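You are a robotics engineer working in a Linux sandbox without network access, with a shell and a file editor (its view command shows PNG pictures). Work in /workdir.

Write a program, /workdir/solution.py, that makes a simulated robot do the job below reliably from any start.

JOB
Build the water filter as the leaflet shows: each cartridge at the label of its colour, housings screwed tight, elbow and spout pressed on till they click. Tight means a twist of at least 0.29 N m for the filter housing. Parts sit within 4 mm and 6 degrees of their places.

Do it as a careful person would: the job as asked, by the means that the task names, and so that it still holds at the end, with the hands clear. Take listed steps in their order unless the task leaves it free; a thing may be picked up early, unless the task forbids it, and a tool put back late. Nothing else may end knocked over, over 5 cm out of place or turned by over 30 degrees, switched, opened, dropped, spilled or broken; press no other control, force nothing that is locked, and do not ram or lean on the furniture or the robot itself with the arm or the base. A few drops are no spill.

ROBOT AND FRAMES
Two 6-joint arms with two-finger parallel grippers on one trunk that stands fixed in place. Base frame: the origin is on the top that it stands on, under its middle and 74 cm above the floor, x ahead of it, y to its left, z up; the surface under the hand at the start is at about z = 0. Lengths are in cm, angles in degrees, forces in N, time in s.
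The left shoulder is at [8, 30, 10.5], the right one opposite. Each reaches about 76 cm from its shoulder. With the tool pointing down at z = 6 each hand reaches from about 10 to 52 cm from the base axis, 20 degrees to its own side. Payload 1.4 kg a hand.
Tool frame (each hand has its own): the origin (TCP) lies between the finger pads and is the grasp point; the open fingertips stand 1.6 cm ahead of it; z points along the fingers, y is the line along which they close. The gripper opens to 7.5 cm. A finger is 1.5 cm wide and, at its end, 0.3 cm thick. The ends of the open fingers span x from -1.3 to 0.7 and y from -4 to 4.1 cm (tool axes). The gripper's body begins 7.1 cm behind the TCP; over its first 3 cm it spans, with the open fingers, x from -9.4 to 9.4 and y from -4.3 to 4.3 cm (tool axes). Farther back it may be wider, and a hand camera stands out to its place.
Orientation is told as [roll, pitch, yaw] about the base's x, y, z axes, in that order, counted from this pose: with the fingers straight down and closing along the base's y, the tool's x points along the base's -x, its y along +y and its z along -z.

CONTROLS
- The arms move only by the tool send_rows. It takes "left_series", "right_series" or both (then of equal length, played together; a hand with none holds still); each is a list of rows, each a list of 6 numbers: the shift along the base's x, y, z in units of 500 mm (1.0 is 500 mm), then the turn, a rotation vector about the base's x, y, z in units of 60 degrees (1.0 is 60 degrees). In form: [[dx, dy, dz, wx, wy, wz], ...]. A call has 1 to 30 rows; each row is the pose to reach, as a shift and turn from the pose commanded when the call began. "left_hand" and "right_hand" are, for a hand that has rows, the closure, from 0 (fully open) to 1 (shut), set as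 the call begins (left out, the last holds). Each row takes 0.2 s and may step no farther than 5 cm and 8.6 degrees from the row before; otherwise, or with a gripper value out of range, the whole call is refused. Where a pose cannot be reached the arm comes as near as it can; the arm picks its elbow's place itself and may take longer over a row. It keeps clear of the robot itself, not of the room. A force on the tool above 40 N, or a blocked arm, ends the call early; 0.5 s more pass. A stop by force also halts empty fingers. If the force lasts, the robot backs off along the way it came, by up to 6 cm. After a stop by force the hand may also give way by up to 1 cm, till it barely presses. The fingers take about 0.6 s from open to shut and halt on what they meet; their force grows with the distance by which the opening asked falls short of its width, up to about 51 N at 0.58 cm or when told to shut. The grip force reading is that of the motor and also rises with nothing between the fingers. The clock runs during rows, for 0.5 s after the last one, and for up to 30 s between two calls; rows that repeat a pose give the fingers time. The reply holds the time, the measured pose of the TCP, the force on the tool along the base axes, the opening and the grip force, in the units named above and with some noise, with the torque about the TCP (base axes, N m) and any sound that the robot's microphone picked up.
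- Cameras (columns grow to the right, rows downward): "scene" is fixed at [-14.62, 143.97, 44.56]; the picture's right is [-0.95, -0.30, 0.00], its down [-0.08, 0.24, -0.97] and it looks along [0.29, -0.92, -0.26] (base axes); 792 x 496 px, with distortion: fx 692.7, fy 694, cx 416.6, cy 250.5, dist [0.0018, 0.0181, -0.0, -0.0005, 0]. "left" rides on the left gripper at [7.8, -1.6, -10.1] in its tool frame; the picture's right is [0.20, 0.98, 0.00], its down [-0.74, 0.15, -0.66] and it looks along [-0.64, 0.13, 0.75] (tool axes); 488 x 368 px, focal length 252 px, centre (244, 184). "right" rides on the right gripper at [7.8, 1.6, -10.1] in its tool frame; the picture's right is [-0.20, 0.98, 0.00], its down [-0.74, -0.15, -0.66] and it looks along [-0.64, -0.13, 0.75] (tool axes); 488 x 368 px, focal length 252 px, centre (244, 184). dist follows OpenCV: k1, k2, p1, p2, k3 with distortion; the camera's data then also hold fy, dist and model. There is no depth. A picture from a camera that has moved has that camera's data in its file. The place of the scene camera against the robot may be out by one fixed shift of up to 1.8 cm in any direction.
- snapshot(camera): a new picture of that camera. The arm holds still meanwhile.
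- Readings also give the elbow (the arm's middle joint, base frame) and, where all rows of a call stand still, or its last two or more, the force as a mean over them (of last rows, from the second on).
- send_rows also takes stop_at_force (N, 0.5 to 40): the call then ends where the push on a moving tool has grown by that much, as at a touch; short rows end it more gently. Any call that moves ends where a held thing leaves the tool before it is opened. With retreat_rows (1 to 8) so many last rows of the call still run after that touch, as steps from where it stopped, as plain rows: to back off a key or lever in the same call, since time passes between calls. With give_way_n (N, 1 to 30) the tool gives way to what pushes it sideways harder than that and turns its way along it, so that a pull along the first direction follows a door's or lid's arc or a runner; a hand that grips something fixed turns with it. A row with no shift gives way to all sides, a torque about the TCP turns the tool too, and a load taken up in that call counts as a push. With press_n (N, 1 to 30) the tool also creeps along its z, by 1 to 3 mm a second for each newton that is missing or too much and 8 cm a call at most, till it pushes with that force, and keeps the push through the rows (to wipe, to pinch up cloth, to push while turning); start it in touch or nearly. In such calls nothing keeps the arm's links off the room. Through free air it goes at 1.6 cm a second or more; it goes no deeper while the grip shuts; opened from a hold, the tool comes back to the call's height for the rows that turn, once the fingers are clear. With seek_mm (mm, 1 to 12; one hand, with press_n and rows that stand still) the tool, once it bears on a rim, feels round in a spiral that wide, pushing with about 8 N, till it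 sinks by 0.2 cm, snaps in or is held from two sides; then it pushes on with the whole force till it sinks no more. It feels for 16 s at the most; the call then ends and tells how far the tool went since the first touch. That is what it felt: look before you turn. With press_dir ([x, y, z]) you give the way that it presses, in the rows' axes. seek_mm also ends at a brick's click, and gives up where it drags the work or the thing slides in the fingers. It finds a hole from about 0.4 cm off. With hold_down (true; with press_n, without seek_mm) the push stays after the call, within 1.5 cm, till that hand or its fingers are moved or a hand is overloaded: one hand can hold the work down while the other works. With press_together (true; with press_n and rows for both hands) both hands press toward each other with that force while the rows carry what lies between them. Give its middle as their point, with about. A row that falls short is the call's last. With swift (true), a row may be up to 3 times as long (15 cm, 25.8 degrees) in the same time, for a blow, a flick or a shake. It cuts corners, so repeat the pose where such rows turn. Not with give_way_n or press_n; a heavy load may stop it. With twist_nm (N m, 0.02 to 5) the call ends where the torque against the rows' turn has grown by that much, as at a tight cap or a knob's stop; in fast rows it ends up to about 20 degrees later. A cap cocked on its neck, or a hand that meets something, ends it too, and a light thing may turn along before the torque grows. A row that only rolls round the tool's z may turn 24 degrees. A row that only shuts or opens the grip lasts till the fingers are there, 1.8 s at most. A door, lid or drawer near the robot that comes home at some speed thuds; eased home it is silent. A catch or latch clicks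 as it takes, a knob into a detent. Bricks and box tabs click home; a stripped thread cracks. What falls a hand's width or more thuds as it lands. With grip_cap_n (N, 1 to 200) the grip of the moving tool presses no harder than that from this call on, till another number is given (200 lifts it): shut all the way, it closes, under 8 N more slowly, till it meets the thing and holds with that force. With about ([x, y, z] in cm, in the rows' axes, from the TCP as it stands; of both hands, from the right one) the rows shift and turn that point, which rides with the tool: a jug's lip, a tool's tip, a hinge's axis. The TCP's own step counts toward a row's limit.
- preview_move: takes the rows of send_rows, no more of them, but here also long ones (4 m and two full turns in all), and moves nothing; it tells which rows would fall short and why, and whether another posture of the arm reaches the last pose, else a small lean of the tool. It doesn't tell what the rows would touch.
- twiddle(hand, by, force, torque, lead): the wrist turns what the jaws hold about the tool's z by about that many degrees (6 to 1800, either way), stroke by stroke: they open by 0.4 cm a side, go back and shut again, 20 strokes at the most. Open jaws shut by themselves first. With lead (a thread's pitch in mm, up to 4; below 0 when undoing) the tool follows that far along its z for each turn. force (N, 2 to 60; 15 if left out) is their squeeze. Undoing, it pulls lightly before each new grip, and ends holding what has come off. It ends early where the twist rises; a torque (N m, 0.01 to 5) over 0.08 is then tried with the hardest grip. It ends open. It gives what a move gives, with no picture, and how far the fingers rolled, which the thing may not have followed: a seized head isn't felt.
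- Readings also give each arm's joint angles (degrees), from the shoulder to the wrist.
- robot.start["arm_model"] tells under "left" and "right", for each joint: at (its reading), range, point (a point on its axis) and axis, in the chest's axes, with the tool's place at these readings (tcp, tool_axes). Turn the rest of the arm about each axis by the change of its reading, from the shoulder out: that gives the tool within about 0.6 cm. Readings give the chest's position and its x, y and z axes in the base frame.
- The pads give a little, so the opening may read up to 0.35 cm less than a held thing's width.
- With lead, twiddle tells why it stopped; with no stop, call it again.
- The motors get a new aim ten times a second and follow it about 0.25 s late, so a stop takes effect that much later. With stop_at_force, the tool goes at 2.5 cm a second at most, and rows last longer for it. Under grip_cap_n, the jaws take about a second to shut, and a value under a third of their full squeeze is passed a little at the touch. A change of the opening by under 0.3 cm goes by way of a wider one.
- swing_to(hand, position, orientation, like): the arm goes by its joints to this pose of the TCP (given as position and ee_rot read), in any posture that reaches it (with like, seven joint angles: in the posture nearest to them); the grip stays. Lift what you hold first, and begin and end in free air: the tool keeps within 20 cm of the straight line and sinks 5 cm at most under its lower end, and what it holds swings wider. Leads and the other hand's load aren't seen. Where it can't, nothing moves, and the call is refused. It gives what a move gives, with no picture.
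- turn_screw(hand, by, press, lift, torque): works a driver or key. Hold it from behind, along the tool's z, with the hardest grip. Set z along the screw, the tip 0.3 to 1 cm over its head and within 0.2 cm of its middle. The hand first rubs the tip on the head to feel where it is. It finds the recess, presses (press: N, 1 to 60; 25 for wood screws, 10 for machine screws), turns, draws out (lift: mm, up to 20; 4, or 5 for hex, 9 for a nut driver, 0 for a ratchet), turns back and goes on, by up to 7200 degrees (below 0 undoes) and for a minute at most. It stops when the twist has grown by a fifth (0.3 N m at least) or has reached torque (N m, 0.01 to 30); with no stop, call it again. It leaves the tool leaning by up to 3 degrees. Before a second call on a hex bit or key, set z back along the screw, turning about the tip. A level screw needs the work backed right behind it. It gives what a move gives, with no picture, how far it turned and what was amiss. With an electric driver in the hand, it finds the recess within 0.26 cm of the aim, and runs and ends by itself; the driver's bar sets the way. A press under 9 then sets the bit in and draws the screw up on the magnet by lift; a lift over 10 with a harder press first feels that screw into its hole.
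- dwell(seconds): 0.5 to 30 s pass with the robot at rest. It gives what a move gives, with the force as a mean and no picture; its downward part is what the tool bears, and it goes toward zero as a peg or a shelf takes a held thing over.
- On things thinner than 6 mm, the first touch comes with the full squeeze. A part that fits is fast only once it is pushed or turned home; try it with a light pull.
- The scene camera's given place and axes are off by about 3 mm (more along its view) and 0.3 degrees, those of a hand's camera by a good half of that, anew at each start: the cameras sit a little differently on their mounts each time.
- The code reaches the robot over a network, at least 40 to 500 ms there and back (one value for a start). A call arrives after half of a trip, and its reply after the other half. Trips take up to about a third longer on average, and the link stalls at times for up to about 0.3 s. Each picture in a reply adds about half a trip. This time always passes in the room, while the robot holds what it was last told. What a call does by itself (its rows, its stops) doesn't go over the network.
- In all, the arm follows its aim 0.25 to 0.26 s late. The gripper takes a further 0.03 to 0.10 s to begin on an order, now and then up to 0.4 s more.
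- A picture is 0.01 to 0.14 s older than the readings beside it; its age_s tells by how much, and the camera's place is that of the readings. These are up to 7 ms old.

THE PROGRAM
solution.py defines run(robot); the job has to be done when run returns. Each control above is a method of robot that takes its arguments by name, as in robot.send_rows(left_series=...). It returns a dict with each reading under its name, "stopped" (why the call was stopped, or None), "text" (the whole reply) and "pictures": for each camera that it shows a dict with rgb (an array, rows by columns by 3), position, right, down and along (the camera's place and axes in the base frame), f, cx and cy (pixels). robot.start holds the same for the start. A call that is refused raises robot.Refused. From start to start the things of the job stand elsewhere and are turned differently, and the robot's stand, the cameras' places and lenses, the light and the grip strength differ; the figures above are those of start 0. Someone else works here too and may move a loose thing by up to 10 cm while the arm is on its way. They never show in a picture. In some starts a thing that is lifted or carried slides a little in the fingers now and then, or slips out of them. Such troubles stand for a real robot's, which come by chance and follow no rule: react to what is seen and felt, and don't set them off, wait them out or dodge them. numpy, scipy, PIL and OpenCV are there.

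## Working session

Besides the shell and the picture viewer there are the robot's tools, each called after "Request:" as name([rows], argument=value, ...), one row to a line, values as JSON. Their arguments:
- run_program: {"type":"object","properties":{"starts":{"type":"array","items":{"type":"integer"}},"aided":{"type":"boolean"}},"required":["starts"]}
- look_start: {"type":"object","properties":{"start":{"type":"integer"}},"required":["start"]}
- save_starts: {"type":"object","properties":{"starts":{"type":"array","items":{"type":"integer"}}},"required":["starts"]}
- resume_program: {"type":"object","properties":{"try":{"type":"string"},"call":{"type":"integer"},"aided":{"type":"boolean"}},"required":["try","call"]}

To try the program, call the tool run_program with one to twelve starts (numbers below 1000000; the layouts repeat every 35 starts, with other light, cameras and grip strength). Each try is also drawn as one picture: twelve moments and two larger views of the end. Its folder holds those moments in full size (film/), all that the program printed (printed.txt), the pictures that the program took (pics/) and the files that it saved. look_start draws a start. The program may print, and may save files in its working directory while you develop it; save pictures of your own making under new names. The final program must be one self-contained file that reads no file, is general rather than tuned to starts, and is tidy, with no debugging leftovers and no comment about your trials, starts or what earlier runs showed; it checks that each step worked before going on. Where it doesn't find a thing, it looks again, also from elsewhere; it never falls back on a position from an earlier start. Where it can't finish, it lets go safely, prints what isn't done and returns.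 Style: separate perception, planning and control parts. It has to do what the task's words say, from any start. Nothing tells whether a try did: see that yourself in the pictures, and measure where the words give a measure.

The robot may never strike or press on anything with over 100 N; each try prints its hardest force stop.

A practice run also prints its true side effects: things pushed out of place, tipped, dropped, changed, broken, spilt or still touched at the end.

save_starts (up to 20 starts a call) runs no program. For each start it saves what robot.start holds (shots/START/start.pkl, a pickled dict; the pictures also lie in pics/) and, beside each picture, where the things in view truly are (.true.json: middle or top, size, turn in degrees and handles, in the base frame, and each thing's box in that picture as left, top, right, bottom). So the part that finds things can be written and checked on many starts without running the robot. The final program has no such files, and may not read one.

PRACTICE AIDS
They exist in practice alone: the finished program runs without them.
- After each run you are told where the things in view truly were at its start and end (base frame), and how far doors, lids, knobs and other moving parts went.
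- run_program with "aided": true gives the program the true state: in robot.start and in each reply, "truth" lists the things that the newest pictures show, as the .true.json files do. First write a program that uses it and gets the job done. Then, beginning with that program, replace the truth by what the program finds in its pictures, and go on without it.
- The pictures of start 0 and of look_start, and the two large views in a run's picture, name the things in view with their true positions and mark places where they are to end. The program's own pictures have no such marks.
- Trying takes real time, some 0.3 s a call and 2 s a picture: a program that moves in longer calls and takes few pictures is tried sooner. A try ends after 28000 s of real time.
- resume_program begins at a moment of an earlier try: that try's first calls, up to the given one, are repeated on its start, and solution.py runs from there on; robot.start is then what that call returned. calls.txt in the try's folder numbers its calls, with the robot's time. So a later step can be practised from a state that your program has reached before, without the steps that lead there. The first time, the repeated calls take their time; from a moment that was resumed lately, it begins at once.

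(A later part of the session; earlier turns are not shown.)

```bash
cd /workdir && cat src/j_task.py
```

```text
from i_control import *
# ======================================================================================
# The job
# ======================================================================================

SQUEEZE = {SEAL: 5, WASHER: 15, CAP: 20, HOUSING: 200, ELBOW: 200, SPOUT: 200, **dict.fromkeys(CARTRIDGES, 30)}
TWIST = 0.62  # N m as read: the 0.29 that count as tight, the joints' friction and a margin
MOST_SETBACKS, MOST_CATCHES = 25, 36


class Builder:
    def __init__(self, robot):
        chest, models = np.array(robot.start["chest position"]), robot.start["arm_model"]
        self.arms = [Arm(side, chest + [*models[side]["point"][0][:2], models[side]["point"][1][2]]) for side in SIDES]
        self.world = World(self.arms)
        self.planner = Planner(self.world)
        self.driver = Driver(robot, self.arms)
        self.parked_views = []
        self.move = None

    def build(self):
        """Work through the leaflet. After a setback, put things straight and go on from how they then stand."""
        world, setbacks = self.world, 0
        self.begin()
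        for _ in range(8 * len(world.steps)):
            if not world.open_steps():
                break
            try:
                self.free_hands()
                self.advance(world.open_steps())
            except Setback as setback:
                setbacks += 1
                if self.move:
                    self.planner.shun(self.move)
                print(f"Trying again: {setback}.")
                if setbacks > MOST_SETBACKS:
                    raise

    def advance(self, steps):
        world = self.world
        if world.lost_at is not None or {MANIFOLD, *(step.kind for step in steps)} & set(world.missing()):
            self.search()
            if steps != world.open_steps():
                return
        if any(step.part for step in steps):
            self.screw(next(step for step in steps if step.part))
            return
        self.move = world.manifold and self.planner.next_move(steps)
        if not self.move:
            self.search()
            raise Setback(f"no way is found to mount the {steps[0].kind.name}")
        view = self.pick(self.move)
        if self.move.step:
            self.mount(self.move, view)
        else:
            self.put_down(self.move, self.move.target)

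    # ---- Getting about ----

    def go(self, arm, joints, opening=None):
        way = self.planner.route(arm, joints, max(arm.opening, opening or 0))
        self.driver.travel(arm, way, opening, 0.8 if self.world.load(arm) else 1.0)

    def park(self, but=None):
        for arm in self.arms:
            if arm is not but and joint_distance(arm.joints, PARKED) > 5:
                self.go(arm, PARKED)

    def draw_back(self, arm, distance):
        """Back out along the fingers, as far as the arm can."""
        way = arm.reach(arm.pose @ shift(-Z * np.linspace(0.1, distance, 10)[:, None]))
        self.driver.travel(arm, arm.within(way[:max(1, leading(arm.slack(way) > -6))], 1.2), pace=0.5)

    def grips(self, arm, kind, grasp):
        return max(grasp.width * kind.squeezed - 0.7, 0.3) < arm.opening < grasp.width + 0.6

    def free_hands(self):
        """Put back what a hand still holds, and get an empty hand clear of what it has reached for."""
        move = self.move
        if not move:
            return
        arm, thing = move.arm, move.thing
        if thing.host is arm and self.grips(arm, thing.kind, move.grasp):
            self.put_down(move, move.source)
            return
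        if thing.host is arm:
            self.world.lose(thing)
        self.move = None
        self.driver.stay(arm, move.grasp.opening)
        self.draw_back(arm, move.grasp.standoff)

    def finish(self):
        """Leave the hands empty and clear, and tell what isn't done."""
        for action in (self.free_hands, self.free_hands, self.park):
            try:
                action()
            except Setback as setback:
                print(f"While getting clear: {setback}.")
        undone = [f"{step.kind.name} at {step.place}" for step in self.world.steps if not step.done]
        print(f"Not done: {', '.join(undone)}." if undone else "The filter is built.")

    # ---- Looking ----

    def view(self, arm=None):
        return self.world.view(self.driver.picture(arm.side if arm else "scene"), arm)

    def nearest_arms(self, point):
        return sorted(self.arms, key=lambda arm: norm(arm.base - point))

    def tour(self, arms, count, focus=None, earlier=()):
        views, blinkers = [], [view for view in self.parked_views if view.arm in arms]
        for arm, stops in self.planner.lookouts(blinkers, count, focus, earlier).items():
            self.park(but=arm)
            for joints in stops:
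                self.go(arm, joints, 0.3)
                views.append(self.view(arm))
        return views

    def begin(self):
        """Find the board, the arms' errors and all things."""
        world = self.world
        world.board = find_board(self.view())
        for arm in self.arms:
            calibrate_mount(View(self.driver.picture(arm.side), arm))
            self.go(arm, PARKED)
            self.driver.stay(arm, 0.3)
        for arm in (None, None, *self.arms):
            world.board = world.board or find_board(self.view(arm))
        if not world.board:
            raise Setback("the drying board isn't seen")
        self.parked_views = [self.view(arm) for arm in self.arms]
        views = self.tour(self.arms, 7)
        calibrate_on_board(world, views)
        world.casts = colour_casts(world, views)
        take_stock(world, views)
        self.search(views)
        world.as_laid_out = False

    def search(self, views=()):
        """Look for what is missing: round the place where it was lost, then everywhere."""
        world, focus, views = self.world, self.world.lost_at, list(views)
        rounds = [(self.arms, 4, None), (self.arms, 4, None)]
        if focus is not None:
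            near, far = self.nearest_arms(focus)
            rounds = [([near], 3, focus), ([far], 3, focus)] + rounds
        for arms, count, centre in rounds:
            if views and not world.missing():
                break
            if world.glimpsed_at is not None:
                views += self.tour([self.nearest_arms(world.glimpsed_at)[0]], 2, world.glimpsed_at)
                take_stock(world, views)
            if not views or world.missing():
                views += self.tour(arms, count, centre, views)
                take_stock(world, views)
        world.uncharted, world.lost_at, world.glimpsed_at = [], None, None

    # ---- Taking and putting ----

    def pick(self, move):
        """Take a thing and lift it. Gives the view of it in the fingers."""
        thing, arm, grasp, driver = move.thing, move.arm, move.grasp, self.driver
        hold = inverse(thing.pose) @ move.source
        self.park(but=arm)
        self.go(arm, self.planner.lead_in(arm, move.source @ grasp.pose, grasp), grasp.opening)
        for backs in ([grasp.standoff - 0.7], [0.7, 0.0]):
            if not sight(self.world, self.view(arm), thing):
                self.world.lose(thing)
                raise Setback(f"the {thing.kind.name} isn't where it was")
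            if norm(place_of(thing.pose @ hold - move.source)) > 1.5:
                raise Setback(f"the {thing.kind.name} has moved")
            for back in backs:
                tolerance = 0.12 + 0.25 * back
                if driver.settle(arm, thing.pose @ hold @ grasp.pose @ shift(-Z * back), tolerance) > tolerance + 0.5:
                    raise Setback(f"the hand doesn't get to the {thing.kind.name}")
        move.source = thing.pose @ hold
        driver.grip(arm, SQUEEZE[thing.kind])
        self.check_grip(move)
        seat = inverse(arm.pose) @ move.source
        if grasp.flat:
            seat = swing(seat[:3, 0], grasp.pose[0, :3]) @ seat
        thing.host, thing.seat = arm, shift(-Y * place_of(seat @ grasp.pose)) @ seat
        lift = np.clip(move.step.entry + 1 - self.off_seat(move)[2], 0.5, LIFT) if self.over_seat(move) else LIFT
        driver.glide(arm, shift(Z * lift) @ arm.pose, pace=0.3)
        return self.look_at_load(move)

    def off_seat(self, move):
        """Where a part is, counted from its seat."""
        return place_of(inverse(self.world.manifold.pose @ move.step.seat) @ move.thing.pose)

    def over_seat(self, move):
        return move.step is not None and norm(self.off_seat(move)[:2]) < 3

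    def check_grip(self, move):
        if not self.grips(move.arm, move.thing.kind, move.grasp):
            raise Setback(f"the {move.thing.kind.name} isn't in the fingers")

    def look_at_load(self, move):
        self.check_grip(move)
        view = self.view(move.arm)
        sight_held(self.world, view, move.thing)
        return view

    def let_go(self, move):
        """Open the fingers and back out. Gives the view of the thing that was left."""
        self.driver.stay(move.arm, move.grasp.opening)
        pose = move.thing.pose
        move.thing.rest_on(self.world.landmark(move.thing.kind, pose), pose)
        self.draw_back(move.arm, move.grasp.standoff)
        self.move = None
        return self.view(move.arm)

    def put_down(self, move, pose):
        thing, arm = move.thing, move.arm
        self.go(arm, arm.within(arm.reach(shift(Z * LIFT) @ pose @ inverse(thing.seat))))
        self.look_at_load(move)
        self.driver.press(arm, shift(-Z * 0.1) @ pose @ inverse(thing.seat))
        if not sight(self.world, self.let_go(move), thing):
            self.world.lose(thing)

    def mount(self, move, view):
        """Bring the part in the fingers into its seat, let go, and see that it sits there."""
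        thing, arm, step, world, driver = move.thing, move.arm, move.step, self.world, self.driver
        seat = inverse(world.manifold.pose) @ move.target
        seat[:3, 3] = place_of(step.seat)

        def tool_at(height, aside=(0, 0)):
            return world.manifold.pose @ shift([*aside, height]) @ seat @ inverse(thing.seat)

        def look():
            return sight_assembly(world, self.look_at_load(move))

        def hover():
            tools = [tool_at(step.entry + above) for above in HOVERS]
            return next((tool for tool in tools if arm.slack(arm.reach(tool)) > -1), tools[-1])

        def approach():
            for share in (0.32, 0.6):
                self.go(arm, self.planner.vantage(view, hover(), share))
                if look():
                    break
            else:
                world.lost_at = world.manifold.middle
                raise Setback("the manifold isn't where it was")
            if norm(place_of(hover() - arm.pose)) > 2:
                self.go(arm, driver.line(arm, hover())[-1])
                look()

        def line_up():
            if not (thing.kind in RINGS and self.over_seat(move)):
                approach()
            for above in (0.9, 0.35):
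                driver.settle(arm, tool_at(step.entry + above), 0.15, place_of(thing.seat))
                look()

        driver.sounds.clear()
        catches = []
        for tried in range(MOST_CATCHES):
            if tried % 9 == 0:
                line_up()
            sight_line = place_of(arm.pose @ arm.mount - thing.pose) @ world.manifold.pose[:3, :3]
            aside = next_aim(sight_line, catches)
            caught_at = self.slide_on(move, tool_at, aside)
            if caught_at is None:
                break
            catches.append((aside, caught_at - Z * step.entry))
        else:
            raise Setback(f"the {thing.kind.name} doesn't go on")
        inspect(world, self.let_go(move), thing, step)
        if not step.part:
            raise Setback(f"the {thing.kind.name} doesn't sit right")

    def slide_on(self, move, tool_at, aside):
        """Lower the part till it is home. If it catches, lift it clear again and tell where it caught."""
        thing, arm, step, driver = move.thing, move.arm, move.step, self.driver
        ring = thing.kind in RINGS

        def press_to(level, limit=15):
            driver.press(arm, tool_at(level, aside), limit)
            self.check_grip(move)

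        def sinks_to(level):
            if self.off_seat(move)[2] > level + 0.25:
                press_to(level)
                if ring:
                    self.look_at_load(move)
            tipped = ring and angle_between(axis_of(thing.pose), axis_of(self.world.manifold.pose)) > 6
            return self.off_seat(move)[2] < level + 0.42 and not tipped

        def clicks():
            for depth in (0.8, 1.6, 2.6, 3.6, 4.6):
                if not driver.heard("snap", "click"):
                    press_to(-depth, 25)
            step.clicked = driver.heard("snap", "click")
            driver.follow(arm, driver.line(arm, shift(Z * 0.05) @ arm.pose))
            return step.clicked

        if any(aside):
            driver.settle(arm, tool_at(step.entry + 0.3, aside), 0.13, place_of(thing.seat), 2)
        press_to(step.entry - 0.3)
        if sinks_to(step.entry - 0.9) and sinks_to(1.2):
            driver.press(arm, tool_at(move.grasp.drop or -0.25, aside))
            height = self.off_seat(move)[2]
            if ring or (height < 0.42 if thing.kind.round else height < 0.75 and clicks()):
                return None
        caught_at = self.off_seat(move)
        driver.glide(arm, shift(Z * max(0.6, step.entry + 0.6 + 0.5 * ring - caught_at[2])) @ arm.pose, pace=0.3)
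        self.look_at_load(move)
        return caught_at

    # ---- Screwing ----

    def screw(self, step):
        """Turn a housing that stands on its thread, stroke by stroke, till it is tight."""
        housing, driver = step.part, self.driver
        arm, grasp, first, last, door = self.planner.strokes(housing)
        wide, turned = grasp.width + 1.3, 0.0

        def tool_at(angle):
            return housing.pose @ turn(Z, angle) @ grasp.pose

        def angle_now():
            middle = (first + last) / 2
            return middle + heading((inverse(tool_at(middle) @ inverse(grasp.pose)) @ arm.pose @ inverse(grasp.pose))[:, 0])

        def arc(angles):
            return arm.reach(housing.pose @ turn(Z, angles) @ inverse(housing.pose) @ arm.pose)

        self.park(but=arm)
        self.go(arm, arm.reach(tool_at(door) @ shift(-4 * Z)), wide)
        inspect(self.world, self.view(arm), housing, step)
        if not step.part:
            raise Setback("the housing doesn't stand on its thread")
        self.move = Move(housing, arm, grasp, housing.pose, housing.pose, 0.0)
        driver.glide(arm, tool_at(door))
        while not step.tight:
            if turned > 8 * 360:
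                raise Setback("the housing doesn't get tight")
            driver.travel(arm, arm.reach(tool_at(np.linspace(angle_now(), first, 20))))
            driver.settle(arm, tool_at(first), 0.25)
            driver.grip(arm, SQUEEZE[HOUSING])
            self.check_grip(self.move)
            share = np.linspace(0, 1, int((first - last) / (7 if turned < 600 else 4.5)) + 2)[1:]
            sinking = shift(-Z * (np.minimum(3 * share, 0.4) + share * THREAD_PITCH * (first - last) / 360)[:, None])
            if driver.wind(arm, arm.reach(sinking @ arm.tool(arc(share * (last - first)))), twist_nm=0.4):
                for _ in range(7):
                    driver.wind(arm, arc([-1, -2, -2, -2]))
                    step.tight = driver.torque(arm) @ axis_of(housing.pose) > TWIST
                    if step.tight:
                        break
            turned += first - angle_now()
            housing.seat[2, 3] = max(TIGHT_FOOT, housing.seat[2, 3] - THREAD_PITCH * (first - angle_now()) / 360)
            driver.follow(arm, driver.line(arm, shift(Z * 0.02) @ arm.pose), wide)
        driver.travel(arm, arm.reach(tool_at(np.linspace(angle_now(), door, 20))))
        self.draw_back(arm, 4)
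        self.move = None
        inspect(self.world, self.view(arm), housing, step)


def run(robot):
    builder = Builder(robot)
    try:
        builder.build()
    except Exception as trouble:
        print(f"Giving up: {trouble}.")
    builder.finish()
```

```bash
cd /workdir && cat src/i_control.py
```

```text
from h_plan import *
# ======================================================================================
# Control
# ======================================================================================


class Driver:
    """Sends the arms along postures and keeps their readings."""

    FRICTION_LAG = np.array([0.18, 0.4, 0.42, 0.28, 0.28, 0.25])  # by how much each joint trails its command
    SCATTER = np.array([0.05, 0.05, 0.05, 0.2, 0.2, 0.2])  # how far from its aim the tool comes to rest by chance

    def __init__(self, robot, arms):
        self.robot = robot
        self.arms = arms
        self.reply = None
        self.sounds = []
        self.read(robot.start)
        for arm in arms:
            arm.home = arm.joints
        self.command = {arm: arm.read_pose(arm.joints) for arm in arms}
        self.lag = {arm: np.zeros(6) for arm in arms}
        self.droop = {arm: np.zeros(6) for arm in arms}

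    def listen(self, reply):
        self.sounds += [line for line in reply["text"].splitlines() if line.startswith("heard")]

    def heard(self, *words):
        return any(word in sound for word in words for sound in self.sounds)

    def read(self, reply):
        self.reply = reply
        self.listen(reply)
        for arm in self.arms:
            pose = shift(reply[f"{arm.side}_position"])
            pose[:3, :3] = Rotation.from_euler("xyz", reply[f"{arm.side}_ee_rot"], degrees=True).as_matrix()
            arm.joints = arm.read_joints(pose @ DOWN)
            arm.opening = reply[f"{arm.side}_width"]

    def picture(self, camera):
        reply = self.robot.snapshot(camera=camera)
        self.listen(reply)
        return reply["pictures"][camera]

    def torque(self, arm):
        return np.array(self.reply[f"{arm.side}_ft_torque"])

    def bears(self, arm):
        """Whether the tool rests on something."""
        return self.reply[f"{arm.side}_ft_force"][2] > 5.5

    def fell_short(self):
        return "out of reach" in self.reply["text"]

    def send(self, arm, poses, opening=None, **options):
        """One call that commands these poses. Tells why it stopped, or None."""
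        start = self.command[arm]
        if np.any(norm(step_of(inverse(start) @ poses[0]).reshape(2, 3)) > [4.8, 8.3]):
            poses = np.vstack([blend(start, poses[0], np.array([1, 2]) / 3), poses])
        rows = np.hstack([place_of(poses - start) / 50, turn_of(poses @ inverse(start)) / 60])
        options[f"{arm.side}_series"] = rows.round(6).tolist()
        if opening is not None:
            options[f"{arm.side}_hand"] = float(np.clip(1 - opening / FULL_OPENING, 0, 1))
        try:
            self.read(self.robot.send_rows(**options))
        except self.robot.Refused as refusal:
            raise Setback(f"a move was refused: {refusal}") from refusal
        self.command[arm] = poses[-1]
        if self.reply["stopped"] or self.fell_short():
            self.command[arm] = arm.read_pose(arm.joints)
        return self.reply["stopped"]

    def send_joints(self, arm, joints, opening=None, **options):
        return self.send(arm, arm.read_pose(np.clip(joints, Arm.LOW - 1.7, Arm.HIGH + 1.7)), opening, **options)

    def stay(self, arm, opening=None, rows=3, **options):
        """Keep the arm where it is. Most of the lead that overcame its friction is taken back, or it would creep."""
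        joints = arm.read_joints(self.command[arm]) - 0.6 * self.lag[arm]
        self.lag[arm] *= 0.4
        return self.send_joints(arm, [joints] * rows, opening, **options)

    def grip(self, arm, force):
        """Shut the fingers with a force, and wait till they have come to rest."""
        self.stay(arm, 0.0, grip_cap_n=force)
        for _ in range(8):
            before = arm.opening
            self.send(arm, np.array([self.command[arm]] * 2), 0.0)
            if before - arm.opening < 0.15:
                break

    def lag_after(self, lag, change):
        full = self.FRICTION_LAG * np.sign(change)
        return full + (lag - full) * np.exp(-np.abs(change) / 0.15)

    def follow(self, arm, way, opening=None, pace=1.0, **options):
        """Go through postures, easing in and out, each joint commanded ahead by its lag and droop."""
        way = polyline(np.vstack([arm.joints, way]), 1.0)
        tools = arm.read_pose(way)
        effort = [norm(place_of(tools[1:] - tools[:-1])) / 4.0, np.abs(np.diff(way, axis=0)).max(1) / 8.0,
                  norm(turn_of(tools[1:] @ inverse(tools[:-1]))) / 7.0]
        effort = np.append(0, np.cumsum(np.max(effort, 0))) / pace
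        count = int(effort[-1] + min(3.0, 2 + effort[-1]))
        speeds = np.minimum(3, np.minimum(np.arange(count) + 1, count - np.arange(count)))
        rows = np.column_stack([np.interp(np.cumsum(speeds) / speeds.sum() * effort[-1], effort, j) for j in way.T])
        for chunk in np.array_split(rows, (count + 27) // 28):
            commands = []
            for row, change in zip(chunk, np.diff(chunk, axis=0, prepend=[arm.joints])):
                self.lag[arm] = self.lag_after(self.lag[arm], change)
                commands.append(row + self.lag[arm] + self.droop[arm])
            if self.send_joints(arm, commands, opening, **options):
                break
        return self.reply["stopped"]

    def travel(self, arm, way, opening=None, pace=1.0):
        """Follow postures through free air, and learn the arm's droop from where it comes to rest."""
        if self.follow(arm, way, opening, pace):
            raise Setback(f"the {arm.side} arm was {self.reply['stopped']}")
        if norm(place_of(arm.tool(way[-1]) - arm.pose)) > 2.5:
            raise Setback(f"the {arm.side} arm has met something")
        if self.bears(arm) or self.fell_short():
            return
        moved = arm.read_pose(arm.joints + np.eye(6))
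        slopes = step_of(inverse(arm.read_pose(arm.joints)) @ moved) / self.SCATTER
        miss = np.linalg.solve(slopes @ slopes.T + 4 * np.eye(6), slopes @ slopes.T @ (way[-1] - arm.joints))
        self.droop[arm] = np.clip(self.droop[arm] + miss * np.clip(np.abs(miss).max() / 2, 0.25, 0.8), -2.5, 2.5)

    @staticmethod
    def line(arm, goal):
        """The postures on the straight way to a tool pose."""
        way = arm.reach(blend(arm.pose, goal, np.linspace(0.1, 1, 10)))
        if arm.slack(way).min() < -6:
            raise Setback("a pose is out of reach")
        return arm.within(way, 1.2)

    def glide(self, arm, goal, opening=None, pace=0.5):
        self.travel(arm, self.line(arm, goal), opening, pace)

    def press(self, arm, goal, limit=15):
        """Go slowly toward a tool pose that may lie beyond a touch: the soft arm then presses."""
        return self.follow(arm, self.line(arm, goal), pace=0.3, stop_at_force=limit)

    def settle(self, arm, goal, tolerance, point=(0, 0, 0), tries=4):
        """Go to a tool pose till a point of the tool is within a tolerance (height counts half). Gives the miss."""
        def miss():
            return norm((carry(arm.pose, [point]) - carry(goal, [point]))[0] * [1, 1, 0.5])

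        for _ in range(tries):
            if miss() > tolerance:
                self.glide(arm, goal, pace=0.35)
        return miss()

    def wind(self, arm, way, **options):
        """Go on from the present command by the changes of posture along a way, a row for each."""
        commands = arm.read_joints(self.command[arm]) + way - arm.joints
        return any(self.send_joints(arm, chunk, **options) for chunk in np.array_split(commands, len(way) // 29 + 1))
```

```bash
cd /workdir && cat src/g_track.py src/g2_find.py
```

```text
from f_detect import *
# ======================================================================================
# Perception 5: following known things from picture to picture
# ======================================================================================


def convincing(fit, kind):
    enough = 10 if kind is not MANIFOLD else 25 if fit.support > 0.8 else 60
    return fit.support > 0.5 * kind.clarity and fit.count > enough


def refit(world, view, thing, pose, stiffness, candidates):
    """Fit a thing near a pose; if that fits badly, also from the best-looking of some other poses."""
    def better(new, old):
        return new if new.count > 1.1 * old.count and new.support > old.support + 0.06 else old

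    held = isinstance(thing.host, Arm)
    contours = thing.kind.held_contours(thing.host.opening) if held else thing.kind.contours
    hidden = world.hidden(view, thing)
    fit = fit_body([view], contours, pose, stiffness, [hidden])
    fit = better(fit_body([view], contours, pose, stiffness, [hidden], reaches=(14, 10, 7, 4, 3, 2)), fit)
    if fit.traces and fit.support < 0.7 * thing.kind.clarity and len(candidates):
        for i in np.argsort(-rank_poses(view, contours, pose, candidates, hidden))[:3]:
            other = fit_body([view], contours, candidates[i], stiffness, [hidden])
            if other.support > max(fit.support + 0.12, 0.65 * thing.kind.clarity * held):
                fit = better(other, fit)
    return fit


def around(pose, distance, count=15):
    steps = np.linspace(-distance, distance, count)
    return shift(grid(steps, steps, [0])) @ pose


def sight(world, view, thing):
    """Look for a resting thing near its known place. If it is seen, its pose becomes the one that this view tells."""
    mark = thing.host
    view.refresh()
    doubt = mark.covariance + inverse(leash(thing.kind, mark.pose, [0.25, 0.25, 0.12, 0.3, 0.3, 0.5]))
    fit = refit(world, view, thing, mark.pose, inverse(doubt), around(mark.pose, 1.5))
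    if not convincing(fit, thing.kind):
        return None
    step = step_of(inverse(mark.pose) @ fit.pose)
    if step @ inverse(doubt) @ step > 5:
        mark = world.landmark(thing.kind, fit.pose)
    in_camera = inverse(view.pose) @ fit.pose
    world.atlas.note(mark, view, fit)
    world.atlas.adjust()
    view.refresh()
    thing.rest_on(mark, view.pose @ in_camera)
    return fit


def sight_assembly(world, view):
    """Look for the manifold or, where it doesn't show, for the parts that stand on it. Tells whether it was seen."""
    manifold = world.manifold
    if sight(world, view, manifold):
        return True
    weight, pull = np.eye(3) / 0.2 ** 2, np.zeros(3)
    for thing in world.things:
        if thing.host is manifold and thing.middle[2] > manifold.middle[2] + 2:
            fit = refit(world, view, thing, thing.pose, leash(thing.kind, thing.pose, [0.3, 0.3, 0.2, 1, 1, 1]), [])
            if convincing(fit, thing.kind):
                axes = fit.pose[:3, :3]
                own = inverse(axes @ inverse(fit.information[:3, :3] + np.eye(3)) @ axes.T + np.eye(3) * 0.06 ** 2)
                weight, pull = weight + own, pull + own @ place_of(fit.pose - thing.pose)
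    manifold.rest_on(manifold.host, shift(np.linalg.solve(weight, pull)) @ manifold.pose)
    return pull.any()


def sight_held(world, view, thing):
    """Find how a thing sits in the fingers, unless other things hide too much of it."""
    across = unit(np.cross(Y, axis_of(thing.seat)))
    grip = frame(across, np.cross(axis_of(thing.seat), across), axis_of(thing.seat), [0, 0, 0])
    stiffness = leash(thing.kind, inverse(grip) @ thing.seat, thing.kind.play)
    view.refresh()
    view = copy.copy(view)
    view.blocked = view.cover(view.arm.gripper(before_load=True), 2)
    whole, shown = (trace(view, thing.kind.contours, thing.pose, mask) for mask in (None, world.hidden(view, thing)))
    if shown.weights.sum() < min(0.92 * whole.weights.sum(), 60):
        return
    slides = nudge(grid(np.linspace(-1, 1, 9), [0], np.linspace(-0.5, 1.5, 9), [0], np.linspace(-24, 24, 13), [0]))
    fit = refit(world, view, thing, thing.pose, stiffness, view.arm.pose @ slides @ thing.seat)
    if convincing(fit, thing.kind):
        thing.rest_on(view.arm, fit.pose)


def sits_in(world, pose, step):
    """Whether a part at this pose is in the step's seat."""
    off = inverse(world.manifold.pose @ step.seat) @ pose
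    straight = angle_between(axis_of(off), Z) < 6 if step.kind.round else norm(turn_of(off)) < 7.5
    low = -1.2 < off[2, 3] < (0.27 if step.kind is SEAL else 0.4)
    return norm(off[:2, 3]) < 0.5 and low and straight and (step.clicked or step.kind.round)


def ways_to_catch(step):
    """The poses, counted from its seat, in which a part may hang on what it should slide over: level, or cocked."""
    round_about = turn(Z, np.arange(0, 360, 45))
    cocked = shift(Z * (step.entry - step.kind.radius * 0.27)) @ turn(Y, 18)
    return np.vstack([[shift(Z * step.entry)], round_about @ cocked @ inverse(round_about)])


def inspect(world, view, thing, step):
    """See whether a part sits in its seat. It then rests on the manifold; if not, it is loose, or lost."""
    step.part = None
    if thing.host is not world.manifold:
        thing.host, thing.seat = world.manifold, step.seat.copy()
    sight_assembly(world, view)
    expected, stiffness = thing.pose, leash(thing.kind, thing.pose, [0.15, 0.15, 0.2, 2, 2, 2.5])
    fit = refit(world, view, thing, expected, stiffness, [])
    if fit.support < 0.75 * thing.kind.clarity:
        hidden = [world.hidden(view, thing) * (thing.kind is not SEAL)]
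        for pose in expected @ ways_to_catch(step):
            other = fit_body([view], thing.kind.contours, pose, stiffness / 4, hidden)
            if other.support > max(fit.support + 0.1, 0.7 * thing.kind.clarity) and other.count > fit.count:
                fit = other
    if not convincing(fit, thing.kind):
        world.lose(thing)
    elif sits_in(world, fit.pose, step):
        step.part = thing
    else:
        thing.rest_on(world.landmark(thing.kind, fit.pose), fit.pose)


def chart(world, views, things):
    """Add what the views show of these resting things to the atlas."""
    marks = [thing.host for thing in things]
    earlier = [sighting for sighting in world.atlas.sightings
               if sighting.landmark not in marks or all(sighting.joints is not view.joints for view in views)]
    for reaches in ((6, 4, 3), (3, 2)):
        world.atlas.sightings = list(earlier)
        for view, thing in itertools.product(views, things):
            mark = thing.host
            if norm(thing.middle - view.eye) > 55 or view.depth(thing.middle) < 5:
                continue
            if thing.kind is not MANIFOLD and not view.shows(view.project(thing.middle)):
                continue
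            doubt = mark.covariance + inverse(leash(thing.kind, mark.pose, [0.3, 0.3, 0.2, 0.5, 0.5, 0.5]))
            fit = fit_body([view], thing.kind.contours, mark.pose, inverse(doubt), [world.hidden(view, thing)],
                           reaches=reaches)
            if convincing(fit, thing.kind):
                world.atlas.note(mark, view, fit)
        world.atlas.adjust((8, 4, 2, 2))
        for view in views:
            view.refresh()
    for thing in things:
        thing.seat = np.eye(4)
from g_track import *
# ======================================================================================
# Perception 6: finding things anywhere on the table
# ======================================================================================


def ramp(values, start, end):
    return np.clip((values - start) / (end - start), 0, 1)


def colour_maps(world, view):
    """How much each pixel looks like each colour, judged against the board under the same light."""
    logs = np.log(view.rgb + 10)
    ground = view.project(carry(world.board.pose, grid(range(-30, 31, 2), range(-56, 57, 2), [0])))
    light = logs.mean(2)
    light -= np.median(np.append(pick(light, ground[view.shows(ground)]), np.median(light)))
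    red, _, blue = np.moveaxis(logs - logs[..., 1:2] - world.casts[view.arm], 2, 0)
    grey = ramp(np.maximum(np.abs(red), np.abs(blue + 0.01)), 0.16, 0.08)
    return {"white": ramp(light, 0.12, 0.3) * grey, "black": ramp(light, -0.35, -0.7) * grey,
            "cream": ramp(light, 0.0, 0.25) * ramp(blue, -0.27, -0.2),
            "orange": ramp(blue, -0.5, -0.7), "green": ramp(red, -0.15, -0.35) * ramp(blue, -0.1, -0.25),
            "red": ramp(red + blue, 0.15, 0.4), "blue": np.sqrt(ramp(blue - red, 0.04, 0.4)),
            "shiny": ramp(cv2.morphologyEx(light, cv2.MORPH_GRADIENT, np.ones((3, 3))), 0.06, 0.2) * grey}


MARKINGS = {  # points of each thing that show a colour
    MANIFOLD: {"white": grid(np.linspace(-15, 15, 8), (-2, 4), [0]), "orange": grid((6, 8.4, 10.8), [-4], [0]),
               "black": grid((-2.5, 0, 2.5), [-4], [0])},
    HOUSING: {"blue": lathe([(2.6, 0.7), (2.6, 9.8)], count=10)},
    **{kind: {kind.name.split()[0]: lathe([(1.2, 1.8), (1.2, 4), (1.2, 6.2)], count=6)} for kind in CARTRIDGES},
    CAP: {"green": circle(1.8, 1.0, count=10)}, WASHER: {"red": circle(1.0, 0.25, count=8)},
    SEAL: {"black": circle(2.65, 0.25, count=16)}, SPOUT: {"shiny": lathe([(1.6, 0.4), (0.9, 3.1)], count=8)},
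    ELBOW: {"white": grid((0, -1.2), [0], [2.35])}}


def stances(kind):
    """The ways in which a thing may rest on even ground with its middle over the origin: standing, and lying."""
    if kind is MANIFOLD:
        return [shift(Z * MANIFOLD_DEPTH) @ turn(Z, np.arange(0, 360, 5))]
    if kind in RINGS:
        return [shift([0 * Z, (REST_TOP - BOARD_TOP) * Z])]
    laid = turn(Z, np.arange(0, 180, 15)) @ shift(Z * kind.radius) @ turn(Y, 90) @ shift(-Z * kind.height / 2)
    return [turn(Z, np.arange(0, 360, 10) if kind is ELBOW else [0])] + [laid] * kind.may_lie


def falls(kind):
    """The ways in which a part may come to rest after a fall, with its markings over the origin."""
    tilts = [20, 40] + [65, 90] * (kind not in RINGS) + [115] * (kind is HOUSING)
    poses = turn(Z, np.arange(0, 360, 30))[:, None] @ turn(Y, tilts)
    poses = np.vstack([*poses, turn(Y, [0, 180] if kind in (CAP, HOUSING) else [0])])
    if not kind.round:
        poses = np.vstack(turn(Z, np.arange(0, 360, 15))[:, None] @ turn(X if kind is ELBOW else Y, [0, -95, 95]))
    shape = [solid.cloud() for solid in kind.solids] + [circle(kind.radius, 0)]
    offsets = carry(poses, np.vstack(list(MARKINGS[kind].values()))).mean(1)
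    offsets[:, 2] = carry(poses, np.vstack(shape))[..., 2].min(1)
    return shift(-offsets) @ poses


class Space:
    """The space over the table as small cubes, and the colours that some views show in them."""
    SIZE = 0.5

    def __init__(self, world, views):
        self.world, self.views = world, views
        self.maps = [{name: np.uint8(255 * image) for name, image in colour_maps(world, view).items()} for view in views]
        x, y, _ = place_of(world.board.pose)
        self.ground = np.stack(np.meshgrid(np.arange(-4, x + 38, self.SIZE), np.arange(y - 60, y + 62, self.SIZE), 0.0,
                                           indexing="ij"), -1)[:, :, 0]
        self.ground[..., 2] = np.minimum(world.floor(self.ground), BOARD_TOP)
        self.free = np.min([solid.distance(self.ground + 2 * Z) for solid in world.fixtures()], 0) > 0.5
        self.levels = np.arange(0.25, 13, self.SIZE)
        self.shape = (len(self.levels), *self.free.shape)
        self.sight = [self.sighted(view) for view in views]

    def sighted(self, view):
        """The running numbers of the cubes that a view shows from near enough, and those of their pixels."""
        numbers = np.zeros(self.shape, np.int32)
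        for layer, level in zip(numbers, self.levels):
            cubes = self.ground + Z * level
            pixels = view.project(cubes)
            seen = view.shows(pixels) & (norm(cubes - view.eye) < 65)
            layer[:] = np.where(seen, np.round(pixels) @ [1, view.size[0]], -1)
        seen = np.flatnonzero(numbers >= 0).astype(np.int32)
        return seen, numbers.ravel()[seen]

    def votes(self, colour, masks):
        """For each cube, the share of the views in which it has this colour."""
        total, count = np.zeros((2, np.prod(self.shape)), np.float32)
        for maps, mask, (cubes, pixels) in zip(self.maps, masks, self.sight):
            image = np.float32(maps[colour]) / 255
            patches = cv2.dilate(image, np.ones((3, 3))) - 0.8 * cv2.blur(image, (91, 91))
            total[cubes] += (np.maximum(patches, 0) * (1 - mask)).ravel()[pixels]
            count[cubes] += (1 - mask).ravel()[pixels]
        return (total / (count + 0.7)).reshape(self.shape)

    def colouring(self, thing):
        """The share of a thing's markings that show their colours."""
        shares = [0.0]
        for view, maps in zip(self.views, self.maps):
            for colour, points in MARKINGS[thing.kind].items() if showing([view], thing) else []:
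                pixels = view.project(carry(thing.pose, points))
                shares += list(pick(maps[colour], pixels[view.shows(pixels, self.world.hidden(view, thing))]) / 255)
        return np.mean(shares)

    def candidates(self, kind, count, fallen):
        """The poses at which a thing's markings find most of their colours, with that share."""
        world, ground = self.world, self.ground.copy()
        known = [world.easel] + [thing for thing in world.things if kind is not MANIFOLD]
        clouds = {thing: [solid.cloud() for solid in thing.solids()] for thing in known}
        if fallen:
            ground[world.over_manifold(ground), 2] = world.manifold.pose[2, 3]
            if kind not in (CARTRIDGES[0], ELBOW):
                clouds[world.manifold] = [carry(world.manifold.pose, label) for label in LABELS]
        masks = [view.cover(itertools.chain(*clouds.values()), 2) for view in self.views]
        votes = {colour: self.votes(colour, masks) / len(MARKINGS[kind]) for colour in MARKINGS[kind]}
        taken = [norm((ground - thing.middle)[..., :2]) < thing.kind.radius for thing in world.loose()]
        free, found = self.free & ~np.any(taken, 0), []
        for poses in shift([0 * Z, BOSS_TOP * Z])[:, None] @ falls(kind) if fallen else stances(kind):
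            merit = np.zeros((len(poses), *self.shape[1:]), np.float32)
            for colour, points in MARKINGS[kind].items():
                for own, offsets in zip(merit, np.round(carry(poses, points) / self.SIZE - 0.5 * Z).astype(int)):
                    for x, y, z in offsets:
                        own += np.roll(votes[colour][np.clip(z, 0, self.shape[0] - 1)], (-x, -y), (0, 1)) / len(points)
            best, merit = merit.argmax(0), merit.max(0) * free
            for _ in range(count):
                at = np.unravel_index(merit.argmax(), merit.shape)
                found.append((merit[at], shift(ground[at]) @ poses[best[at]]))
                merit[norm((ground - ground[at])[..., :2]) < min(kind.radius + 1.5, 5)] = 0
        return found


def showing(views, thing):
    """The views that show a thing from near enough."""
    corners = np.vstack([solid.cloud() for solid in thing.solids()])
    return [view for view in views
            if norm(thing.middle - view.eye) < 60 and view.shows(view.project(corners)).mean() > 0.2]


def fit_all(world, views, thing, spread, reaches=(5, 3, 2)):
    """Fit a thing to all views that show it."""
    views = showing(views, thing)
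    return fit_body(views, thing.kind.contours, thing.pose, leash(thing.kind, thing.pose, spread),
                    [world.hidden(view, thing) for view in views], reaches=reaches)


def standings(world, kind, pose):
    """What a thing seen at about this pose may truly be: turned round, or leaning on the board's edge."""
    middle = carry(pose, [Z * kind.height / 2])[0]
    yaws = {ELBOW: range(0, 360, 30), SPOUT: range(0, 360, 15), HOUSING: (0, 180) if lying(pose) else [0]}
    rests = [pose] if kind is MANIFOLD or lying(pose) else world.rests(kind, pose, 1.5)
    for rest, yaw in itertools.product(rests, yaws.get(kind, [0])):
        start = rest if kind is SPOUT else shift((middle - carry(rest, [Z * kind.height / 2])[0]) * [1, 1, 0]) @ rest
        yield about(middle, turn(Z, yaw)) @ start if lying(pose) else start @ turn(Z, yaw)


def examine(world, views, kind, pose, fallen):
    """The best fit of a thing whose markings show at about this pose."""
    thing = Thing(kind, world.landmark(kind, pose))
    views = showing(views, thing)
    masks = [world.hidden(view, thing) for view in views]
    guesses = standings(world, kind, pose)
    if fallen:
        guesses = falls(kind)
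        guesses = shift(place_of(pose - guesses[norm(turn_of(guesses @ inverse(pose))).argmin()])) @ guesses
    starts, fits = [], []
    for guess in guesses:
        trials = around(guess, 1.5, 11)
        merit = sum((rank_poses(view, kind.contours, guess, trials, mask) for view, mask in zip(views, masks)),
                    np.zeros(len(trials)))
        starts.append((merit.max(), trials[merit.argmax()]))
    for _, start in sorted(starts, key=lambda pair: -pair[0])[:12]:
        for reaches in ((6, 4), (3, 2)):
            mark = adrift(kind, start) if fallen else world.landmark(kind, start)
            fit = fit_body(views, kind.contours, mark.expected, mark.stiffness, masks, start, reaches)
            start = fit.pose
        fits.append(fit)
    return max(fits, key=lambda fit: fit.count * fit.support)


def find_easel(world, views):
    """The leaflet's stand, which is behind the board."""
    easel = Thing(EASEL, world.board, shift([19, 0, 0]))
    trials = shift(grid(np.arange(-3, 3.1, 0.4), np.arange(-12, 12.1, 0.4), [0])) @ easel.pose
    merit = sum(rank_poses(view, EASEL.contours, easel.pose, trials, whole=True) for view in views)
    easel.rest_on(world.board, trials[merit.argmax()])
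    fit = fit_body(views, EASEL.contours, easel.pose, tether(easel.pose, [1, 1, 0.1, 0.3, 0.3, 2]))
    easel.rest_on(world.board, fit.pose)
    return easel


def is_gone(world, views, thing):
    fit = fit_all(world, views, thing, [0.3, 0.3, 0.15, 1, 1, 2])
    return fit.support < 0.25 * thing.kind.clarity and sum(outline.weights.sum() for _, outline in fit.traces) > 40


def take_stock(world, views):
    """Check what is known against some views, and find in them what is missing."""
    world.easel = world.easel or find_easel(world, views)
    world.glimpsed_at = None
    space = Space(world, views)
    if not world.manifold or is_gone(world, views, world.manifold):
        mounted = [thing for thing in world.things if thing.host is world.manifold]
        world.things = [thing for thing in world.things if thing not in mounted and thing is not world.manifold]
        found = discover(world, space, MANIFOLD)
        if not found:
            world.things += mounted
            return
        world.manifold = found[0]
        for thing in mounted:
            thing.host = world.manifold
        world.things += mounted
    world.things = [thing for thing in world.things if thing is world.manifold or not is_gone(world, views, thing)]
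    for step in world.steps:
        if step.part and step.part not in world.things:
            step.part, step.tight, step.clicked = None, False, False
    for step in world.open_steps():
        if step.kind in world.missing() and not step.part and world.lost_at is not None:
            thing = Thing(step.kind, world.manifold, step.seat.copy())
            fit = fit_all(world, views, thing, [0.15, 0.15, 0.2, 2, 2, 4])
            shows = fit.support > 0.55 * step.kind.clarity and fit.count > 15 and space.colouring(thing) > 0.3
            if shows and sits_in(world, fit.pose, step):
                step.part = thing
                world.things.append(thing)
    for least in (0.3, 0.13):
        for kind in MARKINGS:
            discover(world, space, kind, least)
        chart(world, views, [world.manifold] + world.loose())
        if not world.missing():
            break
        space = Space(world, views)


def discover(world, space, kind, least=0.13):
    """Add the missing things of a kind whose colours and outline, taken together, show at least so well."""
    wanted, rated = world.missing().count(kind), []
    if not wanted:
        return []
    cases = [False] if world.as_laid_out or kind is MANIFOLD else [False, True]
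    candidates = [(*pair, fallen) for fallen in cases for pair in space.candidates(kind, wanted + 3, fallen)]
    for colouring, pose, fallen in sorted(candidates, key=lambda candidate: -candidate[0]):
        if sum(rating > 0.8 * colouring for rating, _ in rated) >= wanted or colouring < least:
            break
        fit = examine(world, space.views, kind, pose, fallen)
        thing = Thing(kind, world.landmark(kind, fit.pose))
        rating = colouring * (1.25 * fit.support / kind.clarity - 0.25)
        twins = [pair for pair in rated if norm(pair[1].middle - thing.middle) < 1.7 * kind.radius]
        if kind in RINGS and abs(fit.pose[2, 2]) < 0.7:
            continue
        if fit.witnesses < 2 or fit.support < (0.6 if fallen else 0.48) * kind.clarity:
            if fit.witnesses and rating > least and world.glimpsed_at is None:
                world.glimpsed_at = thing.middle
        elif rating > max([least] + [other for other, _ in twins]):
            rated = [pair for pair in rated if pair not in twins] + [(rating, thing)]
    found = [thing for _, thing in sorted(rated, key=lambda pair: -pair[0])[:wanted]]
    world.things += found
    return found
```

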